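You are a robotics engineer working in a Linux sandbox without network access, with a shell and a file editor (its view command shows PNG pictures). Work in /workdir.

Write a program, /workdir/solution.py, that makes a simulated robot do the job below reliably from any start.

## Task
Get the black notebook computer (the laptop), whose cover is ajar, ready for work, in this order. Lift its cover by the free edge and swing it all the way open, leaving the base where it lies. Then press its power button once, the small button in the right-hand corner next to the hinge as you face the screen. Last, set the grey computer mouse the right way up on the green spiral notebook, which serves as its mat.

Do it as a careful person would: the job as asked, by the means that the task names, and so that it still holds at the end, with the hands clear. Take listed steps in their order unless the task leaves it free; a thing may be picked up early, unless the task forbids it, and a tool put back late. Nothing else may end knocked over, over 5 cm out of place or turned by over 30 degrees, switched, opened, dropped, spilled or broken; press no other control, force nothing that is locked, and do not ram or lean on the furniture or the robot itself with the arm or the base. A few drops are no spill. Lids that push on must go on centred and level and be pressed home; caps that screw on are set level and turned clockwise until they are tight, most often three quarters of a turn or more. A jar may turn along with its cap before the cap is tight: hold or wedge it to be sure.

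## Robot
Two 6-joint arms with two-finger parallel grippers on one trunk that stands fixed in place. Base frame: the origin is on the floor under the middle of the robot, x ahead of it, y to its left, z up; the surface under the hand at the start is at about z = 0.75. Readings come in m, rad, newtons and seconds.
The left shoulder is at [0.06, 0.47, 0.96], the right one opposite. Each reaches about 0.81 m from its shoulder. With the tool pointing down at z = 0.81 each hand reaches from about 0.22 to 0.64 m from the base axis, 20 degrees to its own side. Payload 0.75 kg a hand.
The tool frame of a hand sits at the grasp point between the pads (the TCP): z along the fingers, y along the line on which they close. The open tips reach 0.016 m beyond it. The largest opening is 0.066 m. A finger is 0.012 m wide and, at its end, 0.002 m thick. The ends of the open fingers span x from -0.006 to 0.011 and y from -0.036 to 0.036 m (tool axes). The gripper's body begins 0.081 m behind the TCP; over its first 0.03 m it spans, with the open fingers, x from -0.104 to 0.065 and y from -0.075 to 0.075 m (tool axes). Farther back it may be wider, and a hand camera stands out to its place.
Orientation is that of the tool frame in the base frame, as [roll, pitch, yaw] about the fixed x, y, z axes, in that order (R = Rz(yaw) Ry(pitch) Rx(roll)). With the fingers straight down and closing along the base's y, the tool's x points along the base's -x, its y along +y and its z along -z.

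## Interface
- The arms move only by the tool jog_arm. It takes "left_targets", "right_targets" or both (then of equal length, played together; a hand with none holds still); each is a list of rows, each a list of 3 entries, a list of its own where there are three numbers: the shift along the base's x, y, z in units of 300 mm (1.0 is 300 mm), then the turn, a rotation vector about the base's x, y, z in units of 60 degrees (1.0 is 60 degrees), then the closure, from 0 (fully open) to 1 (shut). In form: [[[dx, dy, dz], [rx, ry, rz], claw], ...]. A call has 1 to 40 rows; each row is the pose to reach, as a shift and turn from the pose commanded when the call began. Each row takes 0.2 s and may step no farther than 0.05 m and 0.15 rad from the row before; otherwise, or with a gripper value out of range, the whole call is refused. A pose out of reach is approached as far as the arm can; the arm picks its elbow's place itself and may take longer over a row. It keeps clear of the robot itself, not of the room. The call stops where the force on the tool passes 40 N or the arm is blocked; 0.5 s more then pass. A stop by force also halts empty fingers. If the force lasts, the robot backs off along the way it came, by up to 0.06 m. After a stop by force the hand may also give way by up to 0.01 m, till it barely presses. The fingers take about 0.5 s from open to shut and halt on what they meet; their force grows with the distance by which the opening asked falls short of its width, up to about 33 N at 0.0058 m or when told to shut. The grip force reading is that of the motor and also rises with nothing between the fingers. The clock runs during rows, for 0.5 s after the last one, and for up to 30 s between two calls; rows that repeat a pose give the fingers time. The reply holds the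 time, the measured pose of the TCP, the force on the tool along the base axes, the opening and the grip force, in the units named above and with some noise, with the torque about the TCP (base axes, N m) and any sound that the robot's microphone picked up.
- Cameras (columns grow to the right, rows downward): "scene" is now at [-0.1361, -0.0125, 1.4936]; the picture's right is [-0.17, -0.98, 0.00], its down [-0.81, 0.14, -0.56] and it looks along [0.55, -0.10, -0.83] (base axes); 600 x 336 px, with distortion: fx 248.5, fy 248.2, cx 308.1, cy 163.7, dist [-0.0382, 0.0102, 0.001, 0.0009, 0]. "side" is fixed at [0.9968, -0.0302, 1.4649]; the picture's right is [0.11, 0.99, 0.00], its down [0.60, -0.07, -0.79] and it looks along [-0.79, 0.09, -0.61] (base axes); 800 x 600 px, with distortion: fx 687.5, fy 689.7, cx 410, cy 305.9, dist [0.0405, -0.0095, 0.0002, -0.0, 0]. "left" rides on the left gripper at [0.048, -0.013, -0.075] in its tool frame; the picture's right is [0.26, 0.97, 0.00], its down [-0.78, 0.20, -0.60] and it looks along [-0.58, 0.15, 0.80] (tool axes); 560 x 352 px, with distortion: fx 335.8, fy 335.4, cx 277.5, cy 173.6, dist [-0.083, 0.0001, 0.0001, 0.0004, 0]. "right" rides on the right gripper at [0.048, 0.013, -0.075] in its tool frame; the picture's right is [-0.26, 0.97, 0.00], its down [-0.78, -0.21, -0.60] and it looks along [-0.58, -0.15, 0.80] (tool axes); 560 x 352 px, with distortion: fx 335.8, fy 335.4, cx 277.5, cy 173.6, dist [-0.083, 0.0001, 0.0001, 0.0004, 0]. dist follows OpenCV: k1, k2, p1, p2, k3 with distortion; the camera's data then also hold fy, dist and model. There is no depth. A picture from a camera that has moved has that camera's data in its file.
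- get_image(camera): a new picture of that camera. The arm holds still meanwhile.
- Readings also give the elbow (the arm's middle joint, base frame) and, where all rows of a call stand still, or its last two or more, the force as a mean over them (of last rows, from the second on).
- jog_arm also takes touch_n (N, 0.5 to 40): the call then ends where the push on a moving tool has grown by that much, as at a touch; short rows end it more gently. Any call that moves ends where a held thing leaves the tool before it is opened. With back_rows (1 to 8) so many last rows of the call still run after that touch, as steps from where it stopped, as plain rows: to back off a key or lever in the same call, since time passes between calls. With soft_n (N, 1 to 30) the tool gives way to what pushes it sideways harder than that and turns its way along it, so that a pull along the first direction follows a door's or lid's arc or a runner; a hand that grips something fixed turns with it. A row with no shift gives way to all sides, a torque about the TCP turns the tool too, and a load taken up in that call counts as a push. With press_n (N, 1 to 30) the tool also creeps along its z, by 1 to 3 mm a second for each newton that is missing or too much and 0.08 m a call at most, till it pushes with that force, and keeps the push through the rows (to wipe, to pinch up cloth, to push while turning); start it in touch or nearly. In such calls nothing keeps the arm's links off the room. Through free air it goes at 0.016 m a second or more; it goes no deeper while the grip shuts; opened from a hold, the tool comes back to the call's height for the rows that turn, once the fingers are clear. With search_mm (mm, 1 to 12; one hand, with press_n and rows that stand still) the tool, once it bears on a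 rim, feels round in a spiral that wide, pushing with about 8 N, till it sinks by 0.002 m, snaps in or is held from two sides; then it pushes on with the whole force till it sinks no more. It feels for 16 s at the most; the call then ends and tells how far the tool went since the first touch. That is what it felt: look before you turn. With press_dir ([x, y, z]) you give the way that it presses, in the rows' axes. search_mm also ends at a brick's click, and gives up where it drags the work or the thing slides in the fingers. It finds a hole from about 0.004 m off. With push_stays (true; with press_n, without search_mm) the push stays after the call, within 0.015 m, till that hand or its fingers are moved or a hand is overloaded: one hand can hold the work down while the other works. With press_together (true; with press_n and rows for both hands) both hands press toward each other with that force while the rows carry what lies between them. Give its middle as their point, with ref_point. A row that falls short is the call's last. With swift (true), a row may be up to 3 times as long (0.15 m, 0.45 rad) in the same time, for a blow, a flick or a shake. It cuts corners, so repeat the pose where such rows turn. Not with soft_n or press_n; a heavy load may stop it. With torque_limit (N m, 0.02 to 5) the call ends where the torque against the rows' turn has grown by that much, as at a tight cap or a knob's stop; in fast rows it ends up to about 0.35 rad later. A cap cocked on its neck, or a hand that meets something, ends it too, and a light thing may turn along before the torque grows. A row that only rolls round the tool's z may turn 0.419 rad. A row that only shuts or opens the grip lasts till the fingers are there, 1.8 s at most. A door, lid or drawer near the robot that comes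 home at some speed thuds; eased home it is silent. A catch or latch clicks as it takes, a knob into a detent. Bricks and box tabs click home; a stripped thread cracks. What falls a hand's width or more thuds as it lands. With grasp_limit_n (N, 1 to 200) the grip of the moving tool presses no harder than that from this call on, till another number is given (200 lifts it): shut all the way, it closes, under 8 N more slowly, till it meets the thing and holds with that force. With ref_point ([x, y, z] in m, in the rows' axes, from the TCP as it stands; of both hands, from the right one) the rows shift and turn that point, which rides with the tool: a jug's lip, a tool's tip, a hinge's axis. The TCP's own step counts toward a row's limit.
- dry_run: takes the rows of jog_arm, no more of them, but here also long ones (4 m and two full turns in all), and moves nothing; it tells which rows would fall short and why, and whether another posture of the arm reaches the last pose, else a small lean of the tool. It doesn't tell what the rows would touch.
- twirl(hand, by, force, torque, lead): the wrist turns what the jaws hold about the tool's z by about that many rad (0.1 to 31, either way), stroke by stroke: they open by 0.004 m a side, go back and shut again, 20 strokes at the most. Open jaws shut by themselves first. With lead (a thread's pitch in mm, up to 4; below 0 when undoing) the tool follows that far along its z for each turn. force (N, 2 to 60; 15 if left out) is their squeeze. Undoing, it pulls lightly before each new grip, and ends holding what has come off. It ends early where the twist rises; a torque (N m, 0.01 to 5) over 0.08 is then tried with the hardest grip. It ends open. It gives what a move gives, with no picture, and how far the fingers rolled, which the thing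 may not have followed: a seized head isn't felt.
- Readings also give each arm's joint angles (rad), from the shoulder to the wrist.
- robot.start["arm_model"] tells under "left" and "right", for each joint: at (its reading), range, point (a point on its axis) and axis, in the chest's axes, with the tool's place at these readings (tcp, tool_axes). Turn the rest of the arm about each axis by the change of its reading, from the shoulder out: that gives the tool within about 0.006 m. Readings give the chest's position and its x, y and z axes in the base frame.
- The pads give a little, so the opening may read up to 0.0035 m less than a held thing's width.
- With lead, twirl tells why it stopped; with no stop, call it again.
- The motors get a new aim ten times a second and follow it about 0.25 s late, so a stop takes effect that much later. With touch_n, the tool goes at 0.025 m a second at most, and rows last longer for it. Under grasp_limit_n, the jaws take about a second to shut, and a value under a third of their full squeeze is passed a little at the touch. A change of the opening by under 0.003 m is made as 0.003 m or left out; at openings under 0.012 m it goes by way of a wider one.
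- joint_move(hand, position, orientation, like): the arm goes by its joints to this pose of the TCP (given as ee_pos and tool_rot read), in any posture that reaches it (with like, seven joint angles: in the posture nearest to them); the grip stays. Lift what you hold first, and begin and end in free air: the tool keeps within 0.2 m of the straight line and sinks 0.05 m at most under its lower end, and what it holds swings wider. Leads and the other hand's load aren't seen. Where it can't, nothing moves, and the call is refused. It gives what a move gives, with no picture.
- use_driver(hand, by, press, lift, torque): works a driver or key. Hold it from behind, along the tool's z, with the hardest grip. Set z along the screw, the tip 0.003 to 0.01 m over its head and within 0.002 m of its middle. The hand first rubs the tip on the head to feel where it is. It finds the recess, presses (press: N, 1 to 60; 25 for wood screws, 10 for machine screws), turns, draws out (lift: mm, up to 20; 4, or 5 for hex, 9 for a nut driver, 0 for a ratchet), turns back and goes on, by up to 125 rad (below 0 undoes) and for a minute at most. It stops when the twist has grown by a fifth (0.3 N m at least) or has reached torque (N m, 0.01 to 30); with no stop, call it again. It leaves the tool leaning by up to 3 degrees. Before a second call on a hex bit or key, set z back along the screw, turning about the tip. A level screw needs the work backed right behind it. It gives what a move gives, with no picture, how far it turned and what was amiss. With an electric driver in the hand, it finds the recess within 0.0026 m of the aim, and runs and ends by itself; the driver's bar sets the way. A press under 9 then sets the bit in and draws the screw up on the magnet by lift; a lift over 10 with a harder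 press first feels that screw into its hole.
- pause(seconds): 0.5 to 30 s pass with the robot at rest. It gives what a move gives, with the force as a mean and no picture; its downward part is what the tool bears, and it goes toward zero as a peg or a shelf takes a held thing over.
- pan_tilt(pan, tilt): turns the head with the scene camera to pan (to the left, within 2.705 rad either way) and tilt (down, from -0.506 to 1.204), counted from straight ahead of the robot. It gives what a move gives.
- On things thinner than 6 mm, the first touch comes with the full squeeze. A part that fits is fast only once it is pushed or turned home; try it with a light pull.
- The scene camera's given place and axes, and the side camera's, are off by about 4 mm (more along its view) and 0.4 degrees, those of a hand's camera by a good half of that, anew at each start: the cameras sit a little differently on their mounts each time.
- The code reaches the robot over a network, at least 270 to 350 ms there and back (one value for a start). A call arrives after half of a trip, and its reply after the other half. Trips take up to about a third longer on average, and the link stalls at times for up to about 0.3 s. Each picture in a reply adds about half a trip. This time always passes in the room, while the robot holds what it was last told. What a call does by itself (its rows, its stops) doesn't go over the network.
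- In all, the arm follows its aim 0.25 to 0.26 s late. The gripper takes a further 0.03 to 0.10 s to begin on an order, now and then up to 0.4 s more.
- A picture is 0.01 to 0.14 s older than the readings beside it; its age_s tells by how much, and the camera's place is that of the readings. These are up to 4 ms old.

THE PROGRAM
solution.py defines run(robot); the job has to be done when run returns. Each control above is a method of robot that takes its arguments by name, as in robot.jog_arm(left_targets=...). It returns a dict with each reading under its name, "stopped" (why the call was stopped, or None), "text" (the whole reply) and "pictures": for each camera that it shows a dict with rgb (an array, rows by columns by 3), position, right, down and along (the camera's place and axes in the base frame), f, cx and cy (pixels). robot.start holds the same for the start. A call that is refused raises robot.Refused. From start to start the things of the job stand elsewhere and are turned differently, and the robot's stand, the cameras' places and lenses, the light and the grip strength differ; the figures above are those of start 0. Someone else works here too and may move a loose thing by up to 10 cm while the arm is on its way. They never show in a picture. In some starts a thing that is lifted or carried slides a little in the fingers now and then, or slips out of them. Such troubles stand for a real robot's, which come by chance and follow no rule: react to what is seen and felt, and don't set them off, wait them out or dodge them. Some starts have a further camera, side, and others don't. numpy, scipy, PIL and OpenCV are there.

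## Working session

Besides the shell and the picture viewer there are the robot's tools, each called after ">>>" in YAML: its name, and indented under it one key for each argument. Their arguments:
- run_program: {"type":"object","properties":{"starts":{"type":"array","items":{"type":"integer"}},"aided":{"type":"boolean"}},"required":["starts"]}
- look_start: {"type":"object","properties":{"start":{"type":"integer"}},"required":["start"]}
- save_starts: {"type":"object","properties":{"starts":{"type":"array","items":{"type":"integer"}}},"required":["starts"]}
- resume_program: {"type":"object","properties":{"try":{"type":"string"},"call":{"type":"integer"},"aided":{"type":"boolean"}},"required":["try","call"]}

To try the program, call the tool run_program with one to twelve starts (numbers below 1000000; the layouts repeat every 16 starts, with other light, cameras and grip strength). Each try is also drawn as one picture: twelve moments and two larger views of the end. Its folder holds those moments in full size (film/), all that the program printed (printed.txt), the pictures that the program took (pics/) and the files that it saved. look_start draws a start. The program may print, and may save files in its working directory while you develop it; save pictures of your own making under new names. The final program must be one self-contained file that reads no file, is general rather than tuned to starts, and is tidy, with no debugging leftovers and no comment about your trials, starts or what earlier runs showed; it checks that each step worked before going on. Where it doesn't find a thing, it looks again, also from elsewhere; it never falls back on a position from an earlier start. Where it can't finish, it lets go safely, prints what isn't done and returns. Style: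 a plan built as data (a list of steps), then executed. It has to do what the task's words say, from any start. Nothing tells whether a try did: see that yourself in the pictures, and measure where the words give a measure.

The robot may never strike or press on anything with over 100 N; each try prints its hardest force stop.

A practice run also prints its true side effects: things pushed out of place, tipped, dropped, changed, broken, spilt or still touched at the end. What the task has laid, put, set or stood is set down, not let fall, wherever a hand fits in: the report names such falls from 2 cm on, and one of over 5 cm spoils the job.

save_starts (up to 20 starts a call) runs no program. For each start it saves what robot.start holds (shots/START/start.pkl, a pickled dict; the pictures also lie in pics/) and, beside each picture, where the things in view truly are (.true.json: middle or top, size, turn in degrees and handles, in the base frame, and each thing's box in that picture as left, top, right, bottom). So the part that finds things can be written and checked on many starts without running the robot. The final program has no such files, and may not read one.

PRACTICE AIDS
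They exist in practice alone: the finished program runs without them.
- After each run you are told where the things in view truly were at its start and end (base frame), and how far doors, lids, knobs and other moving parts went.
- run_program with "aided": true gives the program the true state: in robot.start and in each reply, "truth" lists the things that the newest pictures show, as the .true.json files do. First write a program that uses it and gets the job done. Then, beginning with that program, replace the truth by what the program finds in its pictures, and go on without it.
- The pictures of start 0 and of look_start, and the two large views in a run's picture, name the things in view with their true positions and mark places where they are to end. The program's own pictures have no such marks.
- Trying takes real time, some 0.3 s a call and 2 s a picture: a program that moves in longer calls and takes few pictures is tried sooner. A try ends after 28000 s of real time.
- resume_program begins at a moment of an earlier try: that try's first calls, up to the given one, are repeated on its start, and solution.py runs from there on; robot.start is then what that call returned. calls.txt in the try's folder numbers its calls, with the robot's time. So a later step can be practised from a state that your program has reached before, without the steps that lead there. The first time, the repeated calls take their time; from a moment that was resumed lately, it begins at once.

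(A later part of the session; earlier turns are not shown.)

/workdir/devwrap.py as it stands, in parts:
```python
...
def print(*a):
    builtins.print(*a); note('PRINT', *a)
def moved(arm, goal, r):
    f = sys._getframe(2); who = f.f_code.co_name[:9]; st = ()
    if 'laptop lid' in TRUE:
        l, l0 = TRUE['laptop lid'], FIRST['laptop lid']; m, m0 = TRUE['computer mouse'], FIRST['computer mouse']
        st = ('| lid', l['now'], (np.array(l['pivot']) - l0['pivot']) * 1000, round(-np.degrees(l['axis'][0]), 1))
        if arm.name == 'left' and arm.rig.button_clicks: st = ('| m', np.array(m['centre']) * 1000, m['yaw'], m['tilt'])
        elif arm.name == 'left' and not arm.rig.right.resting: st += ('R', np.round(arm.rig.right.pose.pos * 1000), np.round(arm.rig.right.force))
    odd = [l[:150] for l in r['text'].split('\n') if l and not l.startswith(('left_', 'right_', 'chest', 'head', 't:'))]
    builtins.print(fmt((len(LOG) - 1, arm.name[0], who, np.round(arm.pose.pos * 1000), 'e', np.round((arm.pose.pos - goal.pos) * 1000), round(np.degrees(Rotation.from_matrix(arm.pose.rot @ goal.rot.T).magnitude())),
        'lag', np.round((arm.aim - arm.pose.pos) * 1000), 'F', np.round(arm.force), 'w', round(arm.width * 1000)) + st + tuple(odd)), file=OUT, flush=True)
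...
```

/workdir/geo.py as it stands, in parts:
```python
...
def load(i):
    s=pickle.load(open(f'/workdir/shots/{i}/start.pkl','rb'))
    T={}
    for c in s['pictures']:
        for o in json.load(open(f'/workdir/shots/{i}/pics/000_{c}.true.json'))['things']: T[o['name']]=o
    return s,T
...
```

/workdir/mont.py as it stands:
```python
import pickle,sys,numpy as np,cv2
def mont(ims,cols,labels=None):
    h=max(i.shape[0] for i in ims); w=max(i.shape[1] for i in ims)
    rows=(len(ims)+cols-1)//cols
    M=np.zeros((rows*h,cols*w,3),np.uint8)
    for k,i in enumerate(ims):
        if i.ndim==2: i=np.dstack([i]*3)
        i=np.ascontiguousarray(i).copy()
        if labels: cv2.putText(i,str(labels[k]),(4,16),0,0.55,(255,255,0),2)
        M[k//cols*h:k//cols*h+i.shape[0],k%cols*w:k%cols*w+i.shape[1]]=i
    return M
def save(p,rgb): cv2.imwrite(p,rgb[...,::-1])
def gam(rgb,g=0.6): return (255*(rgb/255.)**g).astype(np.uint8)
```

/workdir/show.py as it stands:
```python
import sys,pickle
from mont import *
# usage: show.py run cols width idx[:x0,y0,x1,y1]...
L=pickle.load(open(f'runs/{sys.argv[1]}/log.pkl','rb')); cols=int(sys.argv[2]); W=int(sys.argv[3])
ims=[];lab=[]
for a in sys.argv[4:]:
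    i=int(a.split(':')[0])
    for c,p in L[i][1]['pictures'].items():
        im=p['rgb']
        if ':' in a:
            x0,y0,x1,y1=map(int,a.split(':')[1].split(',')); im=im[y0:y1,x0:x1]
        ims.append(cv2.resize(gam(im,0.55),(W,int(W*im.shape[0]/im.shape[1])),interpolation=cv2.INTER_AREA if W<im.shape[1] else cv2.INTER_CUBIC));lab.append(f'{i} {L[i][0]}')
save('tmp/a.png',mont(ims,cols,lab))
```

```bash
cd /workdir && cat runs/017_start0/out.txt | cut -c1-190
```

```text
1 l withdraw [303 469 1076] e [3 -1 -4] 1 lag [-3 1 4] F [13 -1 9] w 66 | lid 19.9 [0 0 0] -0.0 R [279 -80 1113] [-1 -3 -3]
2 r withdraw [303 -469 1075] e [3 1 -5] 1 lag [-3 -1 5] F [12 2 8] w 66 | lid 19.9 [0 0 0] -0.0
   #3 laptop [495 -30.3 -0.4 19.7] 0.284 ERR [2 -0.3 -0.4 -0.2]
   #3 ===== lift the cover by its free edge 0
   #4 laptop [495 -30.3 -0.4 19.7] 0.283 ERR [2 -0.3 -0.4 -0.2]
5 r enter [313 -287 893] e [1 -1 0] 0 lag [-1 1 -0] F [5 -1 5] w 66 | lid 19.9 [0 0 0] -0.0
6 r enter [313 -287 891] e [-0 0 -2] 0 lag [-1 1 2] F [2 -0 6] w 16 | lid 19.9 [0 0 0] -0.0 right joints allow a turn about the tool's z of: [5.061, -0.873]
7 r enter [308 -258 800] e [-4 -2 1] 1 lag [4 3 0] F [-10 -3 7] w 16 | lid 19.9 [0 0 0] -0.0 right joints allow a turn about the tool's z of: [5.411, -0.698]
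8 r enter [312 -195 798] e [-1 1 -2] 0 lag [4 2 3] F [-9 -9 7] w 16 | lid 19.9 [0 0 0] -0.0 right joints allow a turn about the tool's z of: [5.236, -0.698]
9 r bear_down [311 -194 795] e [6 2 3] 1 lag [-2 -0 -0] F [6 0 4] w 16 | lid 19.9 [0 0 0] -0.0 right joints allow a turn about the tool's z of: [5.411, -0.698]
10 r bear_down [305 -196 788] e [-0 0 -1] 0 lag [-2 -1 1] F [5 2 4] w 16 | lid 19.9 [0 0 0] -0.0 right joints allow a turn about the tool's z of: [5.411, -0.698]
11 r bear_down [304 -196 784] e [-0 0 2] 0 lag [-1 -1 -1] F [4 1 6] w 16 | lid 19.9 [0 0 0] -0.0 right joints allow a turn about the tool's z of: [5.411, -0.698]
12 r bear_down [305 -196 784] e [0 0 6] 1 lag [-1 -1 -7] F [-8 -2 21] w 15 | lid 19.9 [0 0 0] -0.0 right joints allow a turn about the tool's z of: [5.411, -0.524]
13 r bear_down [305 -196 784] e [0 0 3] 0 lag [-2 -1 -10] F [-9 -5 27] w 15 | lid 19.9 [0 0 0] -0.0 right joints allow a turn about the tool's z of: [5.411, -0.524]
   #14 laptop [494.9 -30.2 -0.3 19.7] 0.26 ERR [1.9 -0.2 -0.3 -0.2]
15 l enter [255 -16 936] e [2 6 -7] 1 lag [-2 -6 7] F [-2 12 4] w 66 | lid 19.8 [0 0 0] -0.0 R [305 -196 784] [-9 -5 26]
16 l enter [254 -26 889] e [-0 -4 5] 1 lag [-1 -2 1] F [1 -3 6] w 66 | lid 19.8 [0 0 0] -0.0 R [305 -196 784] [-10 -6 27] left joints allow a turn about the tool's z of: [3.84, -2.094]
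17 l enter [286 -21 854] e [-3 1 -3] 0 lag [1 -2 4] F [-2 3 5] w 66 | lid 19.8 [0 0 0] -0.0 R [305 -196 784] [-9 -5 26] left joints allow a turn about the tool's z of: [1.047, -2.094]
18 l lift_cove [302 -15 869] e [-5 7 -31] 3 lag [5 -7 31] F [-3 2 -10] w 66 | lid 19.8 [0 0 0] -0.0 R [305 -196 784] [-10 -5 26] left joints allow a turn about the tool's z of: [3.665, -2.26
19 l lift_cove [287 -16 870] e [1 5 -30] 1 lag [-1 -5 30] F [6 -18 -13] w 14 | lid 23.9 [2 -1 0] -0.0 R [306 -196 784] [-8 -6 26] left joints allow a turn about the tool's z of: [3.84, -2.09
   #19 felt 23.8
20 l lift_cove [309 -17 887] e [-4 5 -29] 1 lag [4 -5 29] F [-3 5 -8] w 66 | lid 23.9 [2 -1 0] -0.0 R [306 -196 784] [-8 -6 26] left joints allow a turn about the tool's z of: [3.84, -2.269]
21 l lift_cove [296 -18 886] e [1 4 -32] 0 lag [-1 -4 32] F [7 -18 -13] w 15 | lid 28.4 [2 -1 0] -0.0 R [306 -196 784] [-9 -7 25] left joints allow a turn about the tool's z of: [3.84, -2.26
   #21 felt 28.2
22 l lift_cove [318 -17 903] e [-4 5 -30] 0 lag [4 -5 30] F [-4 5 -11] w 66 | lid 28.4 [2 -1 0] -0.0 R [306 -196 784] [-8 -5 24] left joints allow a turn about the tool's z of: [3.665, -2.26
23 l lift_cove [306 -19 904] e [1 3 -29] 0 lag [-1 -3 29] F [7 -18 -10] w 14 | lid 33.6 [2 -1 0] -0.0 R [306 -196 784] [-8 -5 25] left joints allow a turn about the tool's z of: [3.665, -2.2
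   #23 felt 33.4
24 l lift_cove [328 -17 921] e [-5 5 -30] 0 lag [5 -5 30] F [-5 5 -10] w 66 | lid 33.6 [2 -1 0] -0.0 R [306 -196 784] [-8 -5 24] left joints allow a turn about the tool's z of: [3.665, -2.44
25 l lift_cove [318 -20 922] e [0 2 -28] 1 lag [-0 -2 28] F [7 -18 -9] w 15 | lid 38.9 [2 -1 0] -0.6 R [306 -196 784] [-9 -6 26] left joints allow a turn about the tool's z of: [3.665, -2.26
   #25 felt 38.5
26 l lift_cove [340 -18 937] e [-5 4 -32] 0 lag [5 -4 32] F [-5 3 -9] w 66 | lid 38.9 [2 -1 0] -0.6 R [306 -196 784] [-9 -5 25] left joints allow a turn about the tool's z of: [3.491, -2.443
27 l lift_cove [332 -19 934] e [2 2 -31] 0 lag [-2 -2 31] F [6 -17 -8] w 15 | lid 43.6 [2 -1 0] -0.6 R [306 -196 784] [-8 -5 24] left joints allow a turn about the tool's z of: [3.491, -2.44
   #27 felt 43.2
28 l lift_cove [351 -19 951] e [-7 3 -30] 0 lag [7 -3 30] F [-8 10 -8] w 66 | lid 43.6 [2 -1 0] -0.6 R [306 -196 784] [-8 -5 24] left joints allow a turn about the tool's z of: [3.316, -2.61
29 l lift_cove [344 -18 947] e [0 4 -30] 1 lag [-0 -4 30] F [2 -1 -9] w 14 | lid 48.4 [3 -1 0] -0.6 R [306 -195 784] [-7 -5 25] left joints allow a turn about the tool's z of: [3.316, -2.793
   #29 felt 47.9
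30 l lift_cove [365 -19 964] e [-7 3 -29] 0 lag [7 -3 29] F [-9 12 -9] w 66 | lid 48.4 [3 -1 0] -0.6 R [306 -195 784] [-9 -4 24] left joints allow a turn about the tool's z of: [3.142, -2.79
31 l lift_cove [359 -20 960] e [0 2 -29] 1 lag [-0 -2 29] F [3 -8 -6] w 14 | lid 53.0 [3 -1 0] -0.6 R [306 -195 784] [-7 -5 24] left joints allow a turn about the tool's z of: [3.142, -2.967
   #31 felt 52.8
32 l lift_cove [377 -21 979] e [-11 1 -25] 1 lag [11 -1 25] F [-14 17 -8] w 66 | lid 53.0 [3 -1 0] -0.6 R [306 -195 784] [-8 -4 24] left joints allow a turn about the tool's z of: [2.967, -3
33 l lift_cove [371 -21 972] e [-3 2 -26] 1 lag [3 -2 26] F [-1 4 -7] w 14 | lid 57.5 [4 -2 0] -0.6 R [307 -195 784] [-7 -4 23] left joints allow a turn about the tool's z of: [2.967, -3.142
   #33 felt 57.2
34 l lift_cove [372 -20 969] e [0 1 -13] 1 lag [-0 -1 13] F [6 -12 3] w 66 | lid 57.5 [4 -2 0] -0.6 R [307 -195 784] [-7 -4 24] left joints allow a turn about the tool's z of: [2.967, -3.142
35 l reach [372 -22 972] e [-4 0 -6] 1 lag [4 -1 19] F [-5 10 -6] w 66 | lid 57.5 [4 -2 0] -0.6 R [307 -195 784] [-6 -4 23] left joints allow a turn about the tool's z of: [2.793, -3.142]
36 l reach [358 -24 1003] e [5 -2 -12] 1 lag [-1 1 31] F [0 2 -10] w 66 | lid 57.5 [4 -2 0] -0.6 R [307 -195 784] [-7 -4 22] left joints allow a turn about the tool's z of: [2.793, -3.142]
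37 l reach [355 -24 1021] e [1 -2 6] 0 lag [-3 3 25] F [8 -19 2] w 66 | lid 57.5 [4 -2 0] -0.6 R [307 -195 784] [-6 -4 24] left joints allow a turn about the tool's z of: [2.793, -3.142]
38 l reach [352 -22 1068] e [-1 0 -7] 0 lag [-2 3 32] F [1 2 -10] w 66 | lid 57.5 [4 -2 0] -0.6 R [307 -195 784] [-7 -4 24] left joints allow a turn about the tool's z of: [2.618, -3.316]
39 l withdraw [304 470 1076] e [4 -1 -4] 1 lag [-4 1 4] F [13 -1 6] w 66 | lid 57.5 [4 -2 0] -0.6 R [307 -195 784] [-7 -5 22]
40 r reach [303 -199 784] e [-10 -3 -17] 3 lag [7 1 7] F [-4 -2 -2] w 16 | lid 57.4 [4 -2 0] -0.6 right joints allow a turn about the tool's z of: [5.236, -0.698]
41 r reach [309 -198 795] e [-3 -2 -6] 1 lag [10 3 13] F [-4 -1 -9] w 16 | lid 57.4 [4 -2 0] -0.6 right joints allow a turn about the tool's z of: [5.236, -0.698]
42 r reach [320 -252 801] e [7 4 2] 1 lag [2 -1 11] F [12 3 -12] w 16 | lid 57.4 [4 -2 0] -0.6 right joints allow a turn about the tool's z of: [5.411, -0.698]
43 r reach [315 -286 894] e [3 -0 1] 1 lag [-1 -1 10] F [12 2 -9] w 16 | lid 57.4 [4 -2 0] -0.6 right joints allow a turn about the tool's z of: [5.061, -0.873]
44 r withdraw [301 -469 1070] e [1 1 -10] 2 lag [-1 -1 10] F [1 1 -10] w 16 | lid 57.4 [4 -2 0] -0.6
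45 r withdraw [300 -470 1071] e [-1 -2 1] 1 lag [-0 0 9] F [-2 1 -10] w 66 | lid 57.4 [4 -2 0] -0.6 right joints allow a turn about the tool's z of: [4.538, -1.396]
   #46 laptop [501.7 -32.3 -1.1 56.4] 0.368 ERR [4.7 -0.3 -0.5 -1]
   #47 laptop [501.7 -32.4 -1.1 56.4] 0.367 ERR [4.7 -0.4 -0.5 -1]
   #47 ===== swing the cover all the way open 0
   #48 laptop [501.7 -32.3 -1.1 56.4] 0.367 ERR [4.7 -0.3 -0.5 -1]
49 r enter [239 -114 1041] e [-0 -5 -6] 1 lag [0 5 6] F [-7 -11 -4] w 66 | lid 57.4 [4 -2 0] -0.6
50 r enter [239 -111 1042] e [0 3 1] 0 lag [0 3 6] F [-5 -10 -6] w 0 | lid 57.4 [4 -2 0] -0.6 right joints allow a turn about the tool's z of: [5.236, -0.873]
51 r enter [251 26 866] e [-1 -5 -1] 1 lag [1 7 7] F [-7 -17 1] w 0 | lid 57.4 [4 -2 0] -0.6 right joints allow a turn about the tool's z of: [5.061, -0.873]
52 r enter [298 47 816] e [-4 1 -1] 0 lag [5 6 8] F [-9 -16 3] w 0 | lid 57.4 [4 -2 0] -0.6 right joints allow a turn about the tool's z of: [5.236, -0.698]
53 r enter [300 46 803] e [3 6 5] 1 lag [2 0 2] F [2 5 5] w 0 | lid 57.4 [4 -2 0] -0.6 right joints allow a turn about the tool's z of: [5.236, -0.698]
54 r swing_cov [304 51 780] e [3 5 -23] 2 lag [-1 -4 25] F [-4 -7 22] w 0 | lid 57.4 [5 0 0] -1.1 right joints allow a turn about the tool's z of: [5.236, -0.698]
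   #55 laptop [543.1 -31.2 -1.5 49.3] 0.22 ERR [45.1 -1.2 -0.4 -8.1]
56 l enter [358 57 1063] e [-1 4 -9] 2 lag [1 -4 9] F [-7 14 -2] w 66 | lid 57.4 [5 0 0] -1.1 R [304 51 780] [-4 -8 22]
57 l enter [360 50 1021] e [1 -3 8] 1 lag [-1 -2 1] F [2 -3 7] w 66 | lid 57.4 [5 0 0] -1.1 R [304 51 780] [-4 -8 22] left joints allow a turn about the tool's z of: [2.793, -3.316]
58 l enter [380 51 976] e [-2 -2 -0] 1 lag [1 -0 1] F [0 -4 6] w 66 | lid 57.4 [5 0 0] -1.1 R [304 51 780] [-5 -8 22] left joints allow a turn about the tool's z of: [2.793, -3.142]
59 l swing_cov [407 49 984] e [-15 -2 -20] 2 lag [16 2 22] F [-22 20 -8] w 66 | lid 57.7 [11 -4 0] -2.3 R [311 51 780] [-4 -12 19] left joints allow a turn about the tool's z of: [2.618, -3.
   #59 felt 58.1
60 l swing_cov [428 50 999] e [1 -2 -8] 1 lag [16 4 30] F [-19 15 -11] w 66 | lid 64.5 [12 -4 0] -2.3 R [312 51 780] [-5 -14 23] left joints allow a turn about the tool's z of: [2.618, -3.49
   #60 felt 65.2
61 l swing_cov [452 50 1018] e [1 -1 -0] 0 lag [15 5 30] F [-21 18 -10] w 66 | lid 72.6 [12 -4 0] -2.3 R [312 52 780] [-6 -15 22] left joints allow a turn about the tool's z of: [2.618, -3.4
   #61 felt 73.4
62 l swing_cov [480 47 1034] e [1 -3 9] 1 lag [14 8 21] F [-21 16 -4] w 66 | lid 81.3 [12 -4 0] -2.3 R [312 52 780] [-5 -14 23] left joints allow a turn about the tool's z of: [2.618, -3.491
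   #62 felt 82.1
63 l swing_cov [509 46 1036] e [-1 -3 8] 1 lag [15 11 13] F [-22 14 -0] w 66 | lid 88.9 [12 -4 0] -2.3 R [312 52 780] [-5 -15 23] left joints allow a turn about the tool's z of: [2.618, -3.3
   #63 felt 89.9
64 l swing_cov [538 48 1029] e [1 -1 2] 1 lag [14 12 11] F [-22 13 2] w 66 | lid 96.8 [12 -4 0] -2.3 R [312 52 780] [-6 -14 23] left joints allow a turn about the tool's z of: [2.793, -3.316
   #64 felt 98.0
65 l swing_cov [563 49 1024] e [1 1 2] 1 lag [13 11 9] F [-20 13 4] w 66 | lid 103.8 [12 -4 0] -2.3 R [312 52 780] [-5 -14 22] left joints allow a turn about the tool's z of: [2.967, -3.142]
   #65 felt 105.2
66 l swing_cov [569 44 1022] e [-2 -4 3] 1 lag [16 15 6] F [-26 14 5] w 66 | lid 105.0 [14 -4 0] -2.9 R [314 52 780] [-2 -12 21] left joints allow a turn about the tool's z of: [2.793, -3.31
   #66 felt 106.9
67 l swing_cov [572 40 1017] e [-6 -8 1] 1 lag [22 23 5] F [-28 12 5] w 66 | lid 105.0 [17 -4 0] -2.9 R [316 53 780] [2 -5 20] left joints allow a turn about the tool's z of: [2.793, -3.316]
   #67 felt 107.7
68 l reach [568 56 1000] e [15 7 -21] 2 lag [8 16 26] F [8 -14 -2] w 66 | lid 105.0 [17 -4 0] -3.4 R [317 53 780] [2 -8 24] left joints allow a turn about the tool's z of: [2.967, -3.142]
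69 l reach [564 62 1017] e [10 14 -4] 2 lag [-2 2 30] F [16 -14 -3] w 66 | lid 105.0 [17 -4 0] -3.4 R [317 53 780] [0 -10 26] left joints allow a turn about the tool's z of: [2.967, -3.142]
70 l reach [554 50 1019] e [0 2 -3] 0 lag [-2 -1 33] F [11 -11 -4] w 66 | lid 105.0 [17 -4 0] -3.4 R [317 53 780] [-2 -12 23] left joints allow a turn about the tool's z of: [2.967, -3.142]
71 l reach [564 44 1063] e [-3 -4 0] 1 lag [0 4 32] F [-3 6 -7] w 66 | lid 105.0 [17 -4 0] -3.4 R [317 53 780] [-2 -12 24] left joints allow a turn about the tool's z of: [2.618, -3.491]
72 l reach [571 46 1116] e [4 -2 -7] 0 lag [-3 6 39] F [-2 1 -10] w 66 | lid 105.0 [17 -4 0] -3.4 R [317 53 780] [-2 -12 24] left joints allow a turn about the tool's z of: [2.269, -3.665]
73 l withdraw [304 469 1076] e [5 -1 -4] 1 lag [-5 1 4] F [12 -1 6] w 66 | lid 105.0 [17 -4 0] -3.4 R [317 53 780] [-2 -12 24]
74 r reach [296 40 780] e [-1 0 -17] 1 lag [-13 -7 42] F [14 17 8] w 0 | lid 105.0 [0 -5 0] 0.6 right joints allow a turn about the tool's z of: [5.236, -0.698]
75 r reach [290 35 781] e [-7 -6 -16] 2 lag [-6 -1 59] F [12 17 -0] w 0 | lid 105.0 [-2 -6 0] 1.7 right joints allow a turn about the tool's z of: [5.236, -0.698]
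76 r reach [289 34 781] e [-8 -6 -17] 3 lag [2 5 75] F [11 18 -6] w 0 | lid 105.0 [-2 -6 0] 1.7 right joints allow a turn about the tool's z of: [5.236, -0.698]
77 r reach [298 41 809] e [-4 -4 -8] 1 lag [6 9 83] F [-2 -4 -9] w 0 | lid 105.0 [-2 -6 0] 1.7 right joints allow a turn about the tool's z of: [5.236, -0.698]
78 r reach [259 38 875] e [7 7 7] 1 lag [-1 3 76] F [9 19 -3] w 0 | lid 105.0 [-2 -6 0] 1.7 right joints allow a turn about the tool's z of: [5.061, -0.873]
79 r reach [252 29 868] e [0 -2 1] 0 lag [-1 5 75] F [9 20 -3] w 0 | lid 105.0 [-2 -6 0] 1.7 right joints allow a turn about the tool's z of: [5.061, -0.873]
80 r reach [239 -102 1054] e [-0 6 6] 0 lag [-0 -1 69] F [0 5 -7] w 0 | lid 105.0 [-2 -6 0] 1.7 right joints allow a turn about the tool's z of: [5.236, -0.873]
81 r withdraw [304 -468 1076] e [4 2 -5] 1 lag [-4 -2 5] F [13 2 5] w 0 | lid 105.0 [-2 -6 0] 1.7
82 r withdraw [302 -470 1075] e [-1 -1 -0] 1 lag [-3 -0 5] F [8 -0 3] w 66 | lid 105.0 [-2 -6 0] 1.7 right joints allow a turn about the tool's z of: [4.538, -1.396]
   #83 laptop [494.3 -35.5 1.1 104.6] 0.348 ERR [3.3 0.5 -0.6 -0.4]
   #83 ===== press the power button once 0
   #84 laptop [494.3 -35.6 1.1 104.6] 0.349 ERR [3.3 0.4 -0.6 -0.4]
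85 r enter [338 -200 1018] e [-3 -5 -6] 1 lag [3 5 6] F [-8 -12 -4] w 66 | lid 105.0 [-2 -6 0] 1.7
86 r enter [422 -192 884] e [-3 2 0] 1 lag [5 3 6] F [-11 -9 3] w 66 | lid 105.0 [-2 -6 0] 1.7 right joints allow a turn about the tool's z of: [5.061, -0.873]
   #87 camera [-0.3 0.5 4.8]
88 r press_but [443 -194 839] e [-1 -0 0] 0 lag [6 4 6] F [-11 -10 3] w 30 | lid 105.0 [-2 -6 0] 1.7 right joints allow a turn about the tool's z of: [5.061, -1.047]
   #89 button [473.5 -191 768] 0.88
90 r press_but [454 -191 822] e [0 0 0] 0 lag [6 3 5] F [-12 -9 4] w 30 | lid 105.0 [-2 -6 0] 1.7 right joints allow a turn about the tool's z of: [5.061, -1.047]
   #91 button [472.9 -191.2 768] 0.88
92 r press_but [461 -192 806] e [-0 -1 -0] 0 lag [6 4 5] F [-11 -9 5] w 30 | lid 105.0 [-2 -6 0] 1.7 right joints allow a turn about the tool's z of: [5.061, -1.047]
   #93 button [472.7 -191 768] 0.87
94 r press_but [469 -190 793] e [1 1 -0] 0 lag [6 3 6] F [-10 -8 5] w 30 | lid 105.0 [-2 -6 0] 1.7 right joints allow a turn about the tool's z of: [5.061, -1.047]
95 r press_but [469 -190 793] e [0 -0 -1] 0 lag [5 3 6] F [-11 -8 5] w 0 | lid 105.0 [-2 -6 0] 1.7 right joints allow a turn about the tool's z of: [5.061, -1.047]
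97 r bear_down [470 -192 788] e [2 -1 2] 0 lag [3 4 5] F [-7 -6 5] w 0 | lid 105.0 [-2 -6 0] 1.7 right joints allow a turn about the tool's z of: [5.061, -1.047]
98 r bear_down [471 -190 785] e [2 1 3] 1 lag [1 3 2] F [-0 -0 6] w 0 | lid 105.0 [-2 -6 0] 1.7 right joints allow a turn about the tool's z of: [5.061, -1.047]
99 r bear_down [471 -189 783] e [2 2 4] 1 lag [-1 1 -2] F [-4 -4 9] w 0 | lid 105.0 [-2 -6 0] 1.7 right joints allow a turn about the tool's z of: [5.061, -1.047] heard: click
100 r reach [456 -194 818] e [-3 -3 -20] 2 lag [1 4 19] F [12 9 -8] w 0 | lid 105.0 [-2 -6 0] 1.7 right joints allow a turn about the tool's z of: [5.061, -0.873]
101 r reach [456 -192 834] e [-2 -1 -4] 1 lag [4 5 23] F [4 2 -7] w 0 | lid 105.0 [-2 -6 0] 1.7 right joints allow a turn about the tool's z of: [5.061, -0.873]
102 r reach [429 -190 890] e [4 3 6] 1 lag [-1 1 16] F [12 11 -5] w 0 | lid 105.0 [-2 -6 0] 1.7 right joints allow a turn about the tool's z of: [5.061, -0.873]
103 r reach [340 -197 1023] e [-1 -1 -1] 1 lag [0 2 17] F [-1 -1 -9] w 0 | lid 105.0 [-2 -6 0] 1.7 right joints allow a turn about the tool's z of: [5.061, -0.873]
104 r withdraw [304 -470 1075] e [4 0 -5] 1 lag [-4 -0 5] F [13 2 6] w 0 | lid 105.0 [-2 -6 0] 1.7
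105 r withdraw [303 -470 1075] e [-1 -1 0] 1 lag [-3 0 5] F [12 -1 4] w 66 | lid 105.0 [-2 -6 0] 1.7 right joints allow a turn about the tool's z of: [4.538, -1.396]
   #106 notebook [446.7 265.7 0.4] 1817 ERR [1.7 -4.3 0.4]
   #107 mouse [601.7 174.2 755.9 225.3] 0.86 ERR [321.7 -145.8 5.9 123.3]
   #107 ===== set the mouse on the notebook 0
   #108 notebook [446.8 265.7 0.5] 1815 ERR [1.8 -4.3 0.5]
   #109 mouse [278.8 315.5 755.9 94.8] 1.39 ERR [-1.2 -4.5 5.9 -7.2]
110 l hover [281 317 1015] e [2 2 -5] 2 lag [-2 -2 5] F [12 -3 6] w 66 | m [280 320 769] 12.0 0
111 l hover [277 314 886] e [-2 -2 6] 1 lag [-0 -0 -1] F [1 -2 8] w 66 | m [280 320 769] 12.0 0 left joints allow a turn about the tool's z of: [4.538, -1.571]
   #112 camera [-0.4 -0.9 -0.7]
   #112 mouse [284 312.4 752.1 104.3] 2.47 ERR [4 -7.6 2.1 2.3]
114 l pick_mous [286 290 825] e [-4 3 -4] 1 lag [4 -3 2] F [-10 8 -0] w 66 | m [280 320 769] 12.0 0 left joints allow a turn about the tool's z of: [5.411, -0.524]
   #115 mouse [275.2 319.6 746.2 104.9] 2.13 ERR [-4.8 -0.4 -3.8 2.9]
116 l pick_mous [282 304 804] e [4 -5 4] 0 lag [-0 1 -2] F [4 -3 7] w 66 | m [280 320 769] 12.0 0 left joints allow a turn about the tool's z of: [5.411, -0.524]
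   #117 mouse [277.5 319.6 748.7 105.5] 1.56 ERR [-2.5 -0.4 -1.3 3.5]
118 l pick_mous [275 327 789] e [-1 -1 -1] 0 lag [0 3 -1] F [3 -3 7] w 66 | m [280 320 769] 12.0 0 left joints allow a turn about the tool's z of: [5.411, -0.524]
119 l pick_mous [275 329 781] e [-1 2 -1] 0 lag [1 1 -0] F [0 -2 7] w 66 | m [280 320 769] 12.0 0 left joints allow a turn about the tool's z of: [5.411, -0.524]
120 l pick_mous [277 328 771] e [1 -0 1] 0 lag [-1 1 -1] F [4 -4 7] w 66 | m [280 320 769] 12.0 0 left joints allow a turn about the tool's z of: [5.411, -0.524]
122 l pick_mous [277 328 771] e [0 0 -1] 0 lag [-1 1 -1] F [4 -3 4] w 58 | m [278 320 769] 12.0 1 left joints allow a turn about the tool's z of: [5.411, -0.524]
123 l reach [269 332 796] e [-7 5 -10] 2 lag [7 -4 9] F [-0 -1 -12] w 58 | m [272 326 795] 12.0 2 left joints allow a turn about the tool's z of: [5.411, -0.524]
124 l reach [275 329 805] e [-2 1 -1] 1 lag [9 -5 10] F [-3 0 -13] w 58 | m [277 322 803] 12.0 1 left joints allow a turn about the tool's z of: [5.411, -0.524]
125 l move_mous [450 271 810] e [2 -3 4] 2 lag [6 -2 6] F [-15 8 1] w 58 | m [452 262 806] -4.0 9 left joints allow a turn about the tool's z of: [5.061, -1.047]
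   #126 notebook [446.3 266.1 1.8] 1245 ERR [1.3 -3.9 1.8]
128 l bear_down [450 274 804] e [1 -0 1] 0 lag [5 -2 6] F [-15 8 1] w 58 | m [451 265 801] -4.0 8 left joints allow a turn about the tool's z of: [5.061, -0.873]
129 l bear_down [451 273 804] e [3 -1 4] 0 lag [2 -1 2] F [1 -0 6] w 58 | m [452 264 800] -4.0 8 left joints allow a turn about the tool's z of: [5.061, -0.873]
130 l bear_down [450 274 800] e [-1 1 -1] 0 lag [3 -2 3] F [-2 2 5] w 58 | m [451 265 796] -4.0 8 left joints allow a turn about the tool's z of: [5.061, -0.873]
131 l bear_down [451 273 797] e [3 -0 1] 1 lag [0 -1 2] F [5 -1 5] w 58 | m [452 264 793] -4.0 8 left joints allow a turn about the tool's z of: [5.061, -0.873]
132 l bear_down [448 274 793] e [0 0 -0] 0 lag [-0 -2 2] F [2 -0 3] w 58 | m [450 265 789] -4.0 8 left joints allow a turn about the tool's z of: [5.061, -0.873]
133 l bear_down [448 274 789] e [-1 0 0] 0 lag [1 -2 2] F [2 -0 4] w 58 | m [449 265 786] -4.0 8 left joints allow a turn about the tool's z of: [5.061, -0.873]
134 l bear_down [448 273 787] e [-0 -1 2] 0 lag [1 -2 -0] F [-1 2 8] w 58 | m [449 264 784] -4.0 8 left joints allow a turn about the tool's z of: [5.061, -1.047]
135 l bear_down [448 273 787] e [0 -0 3] 0 lag [0 -2 -3] F [-6 3 14] w 58 | m [449 264 784] -5.0 8 left joints allow a turn about the tool's z of: [5.061, -1.047]
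136 l move_mous [447 274 781] e [-2 1 -6] 1 lag [2 -3 3] F [-4 2 5] w 66 | m [452 263 782] -4.0 12 left joints allow a turn about the tool's z of: [5.061, -1.047]
137 l reach [441 277 821] e [-6 3 -20] 2 lag [8 -5 23] F [-4 2 -10] w 66 | m [443 264 782] 1.0 0 left joints allow a turn about the tool's z of: [5.061, -0.873]
138 l reach [448 273 840] e [0 -1 -1] 0 lag [8 -5 24] F [-2 1 -8] w 66 | m [443 264 782] 1.0 0 left joints allow a turn about the tool's z of: [5.061, -0.873]
139 l reach [455 270 1002] e [8 -4 0] 0 lag [-0 -1 23] F [-2 0 -9] w 66 | m [443 264 782] 1.0 0 left joints allow a turn about the tool's z of: [5.061, -0.873]
140 l withdraw [305 469 1076] e [5 -1 -5] 1 lag [-5 1 5] F [12 -2 6] w 66 | m [443 264 782] 1.0 0
   #141 notebook [447.6 266.8 -0.3] 1300 ERR [2.6 -3.2 -0.3]
   #142 mouse [455.4 265.7 755.9 91.8] 1.77 ERR [12.4 1.7 -7.1 0.8]
   #142 PRINT All steps are done.
```

View /workdir/runs/017_start0/film.png

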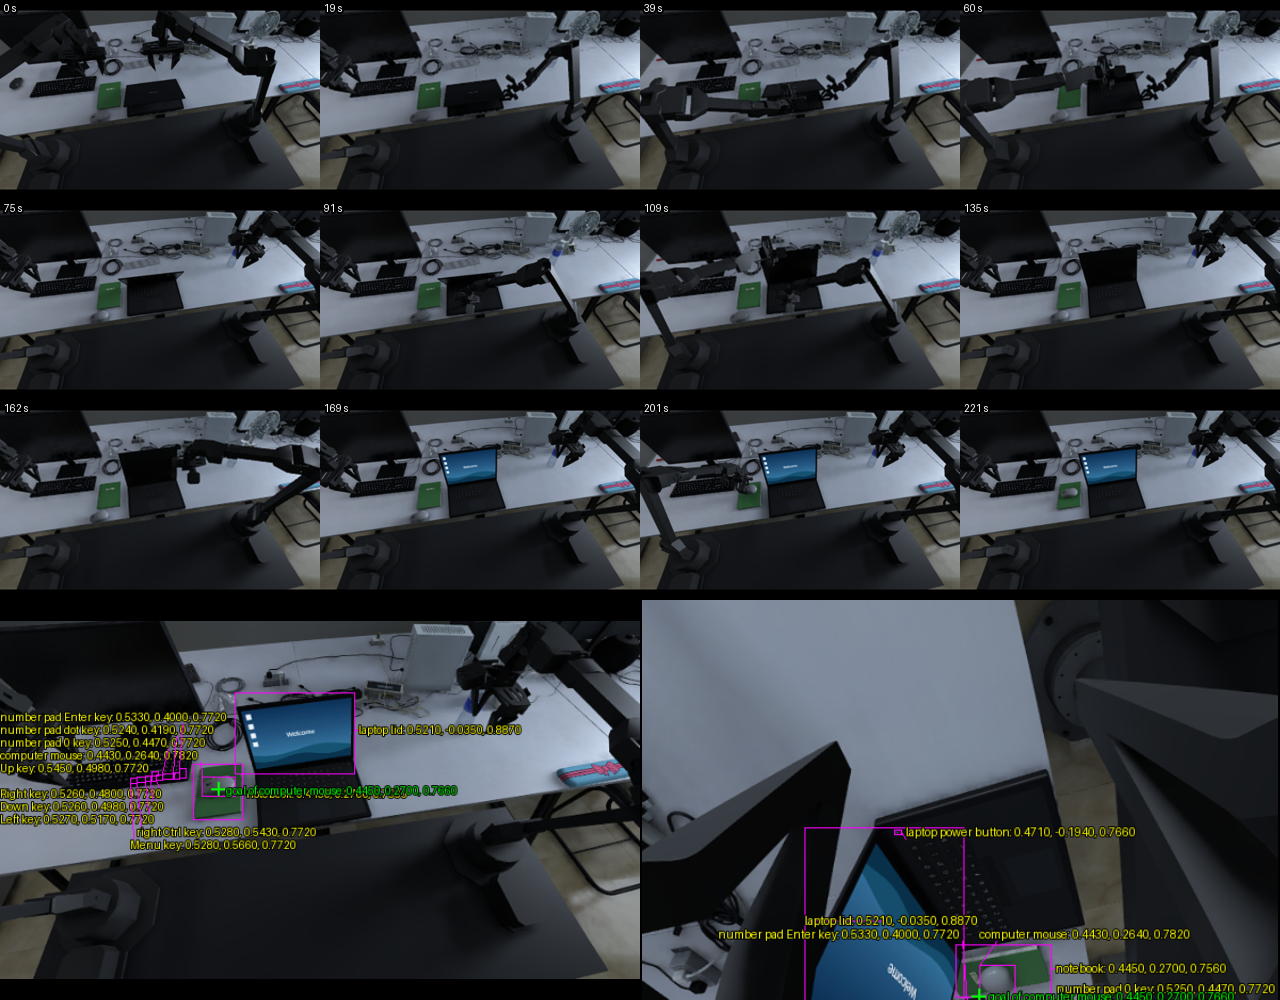

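```bash
cd /workdir && sed -i "s/('left_', 'right_', 'chest'/('left_', 'right_', 'left joints', 'right joints', 'chest'/" devwrap.py && python3 show.py 017_start0 3 450 96 112 117 121 127 126:100,80,380,256
```

```text
(no output)
```

View /workdir/tmp/a.png

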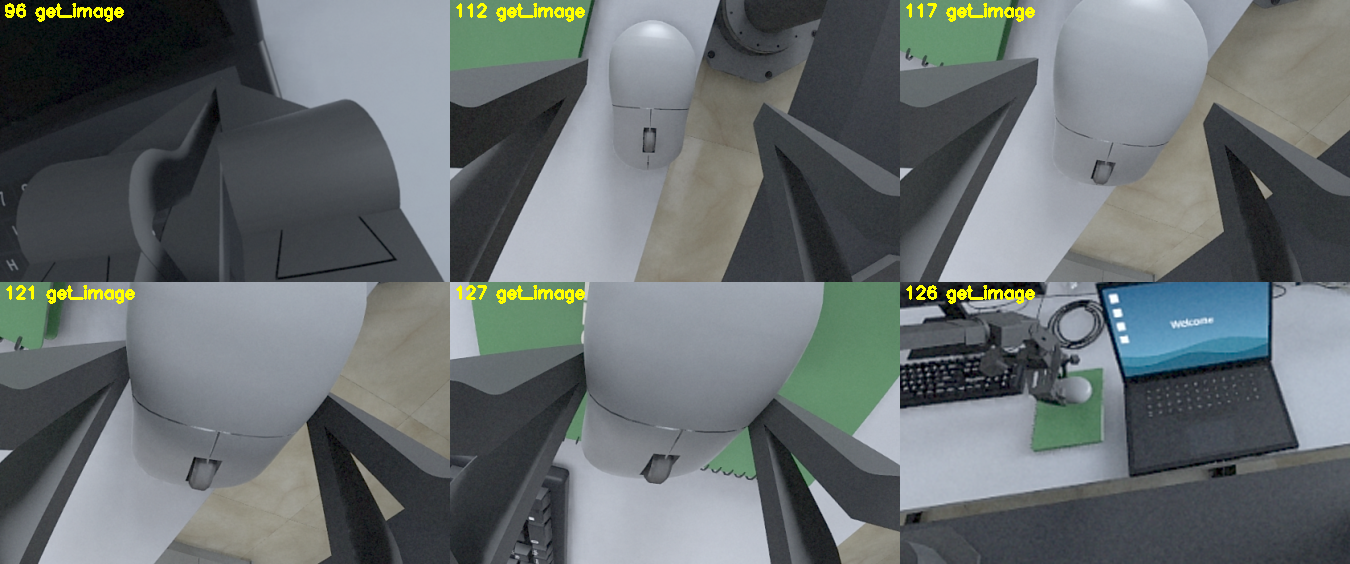

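```bash
cd /workdir && python3 - <<'EOF'
import pickle
from mont import *
L=pickle.load(open('runs/014_start2/log.pkl','rb'))
print([(i,t,r['t'],r.get('heard')) for i,(t,r) in enumerate(L) if r.get('heard') and 't' in r],[i for i,(t,r) in enumerate(L) if t=='scene'])
im=cv2.imread('runs/014_start2/film.png')[:600]; cv2.imwrite('tmp/a.png',im)
EOF
```

```text
[(16, 'push', 119.0, 'click'), (48, 'push', 157.7, 'click'), (62, 'push', 175.8, 'click')] [19, 35]
```

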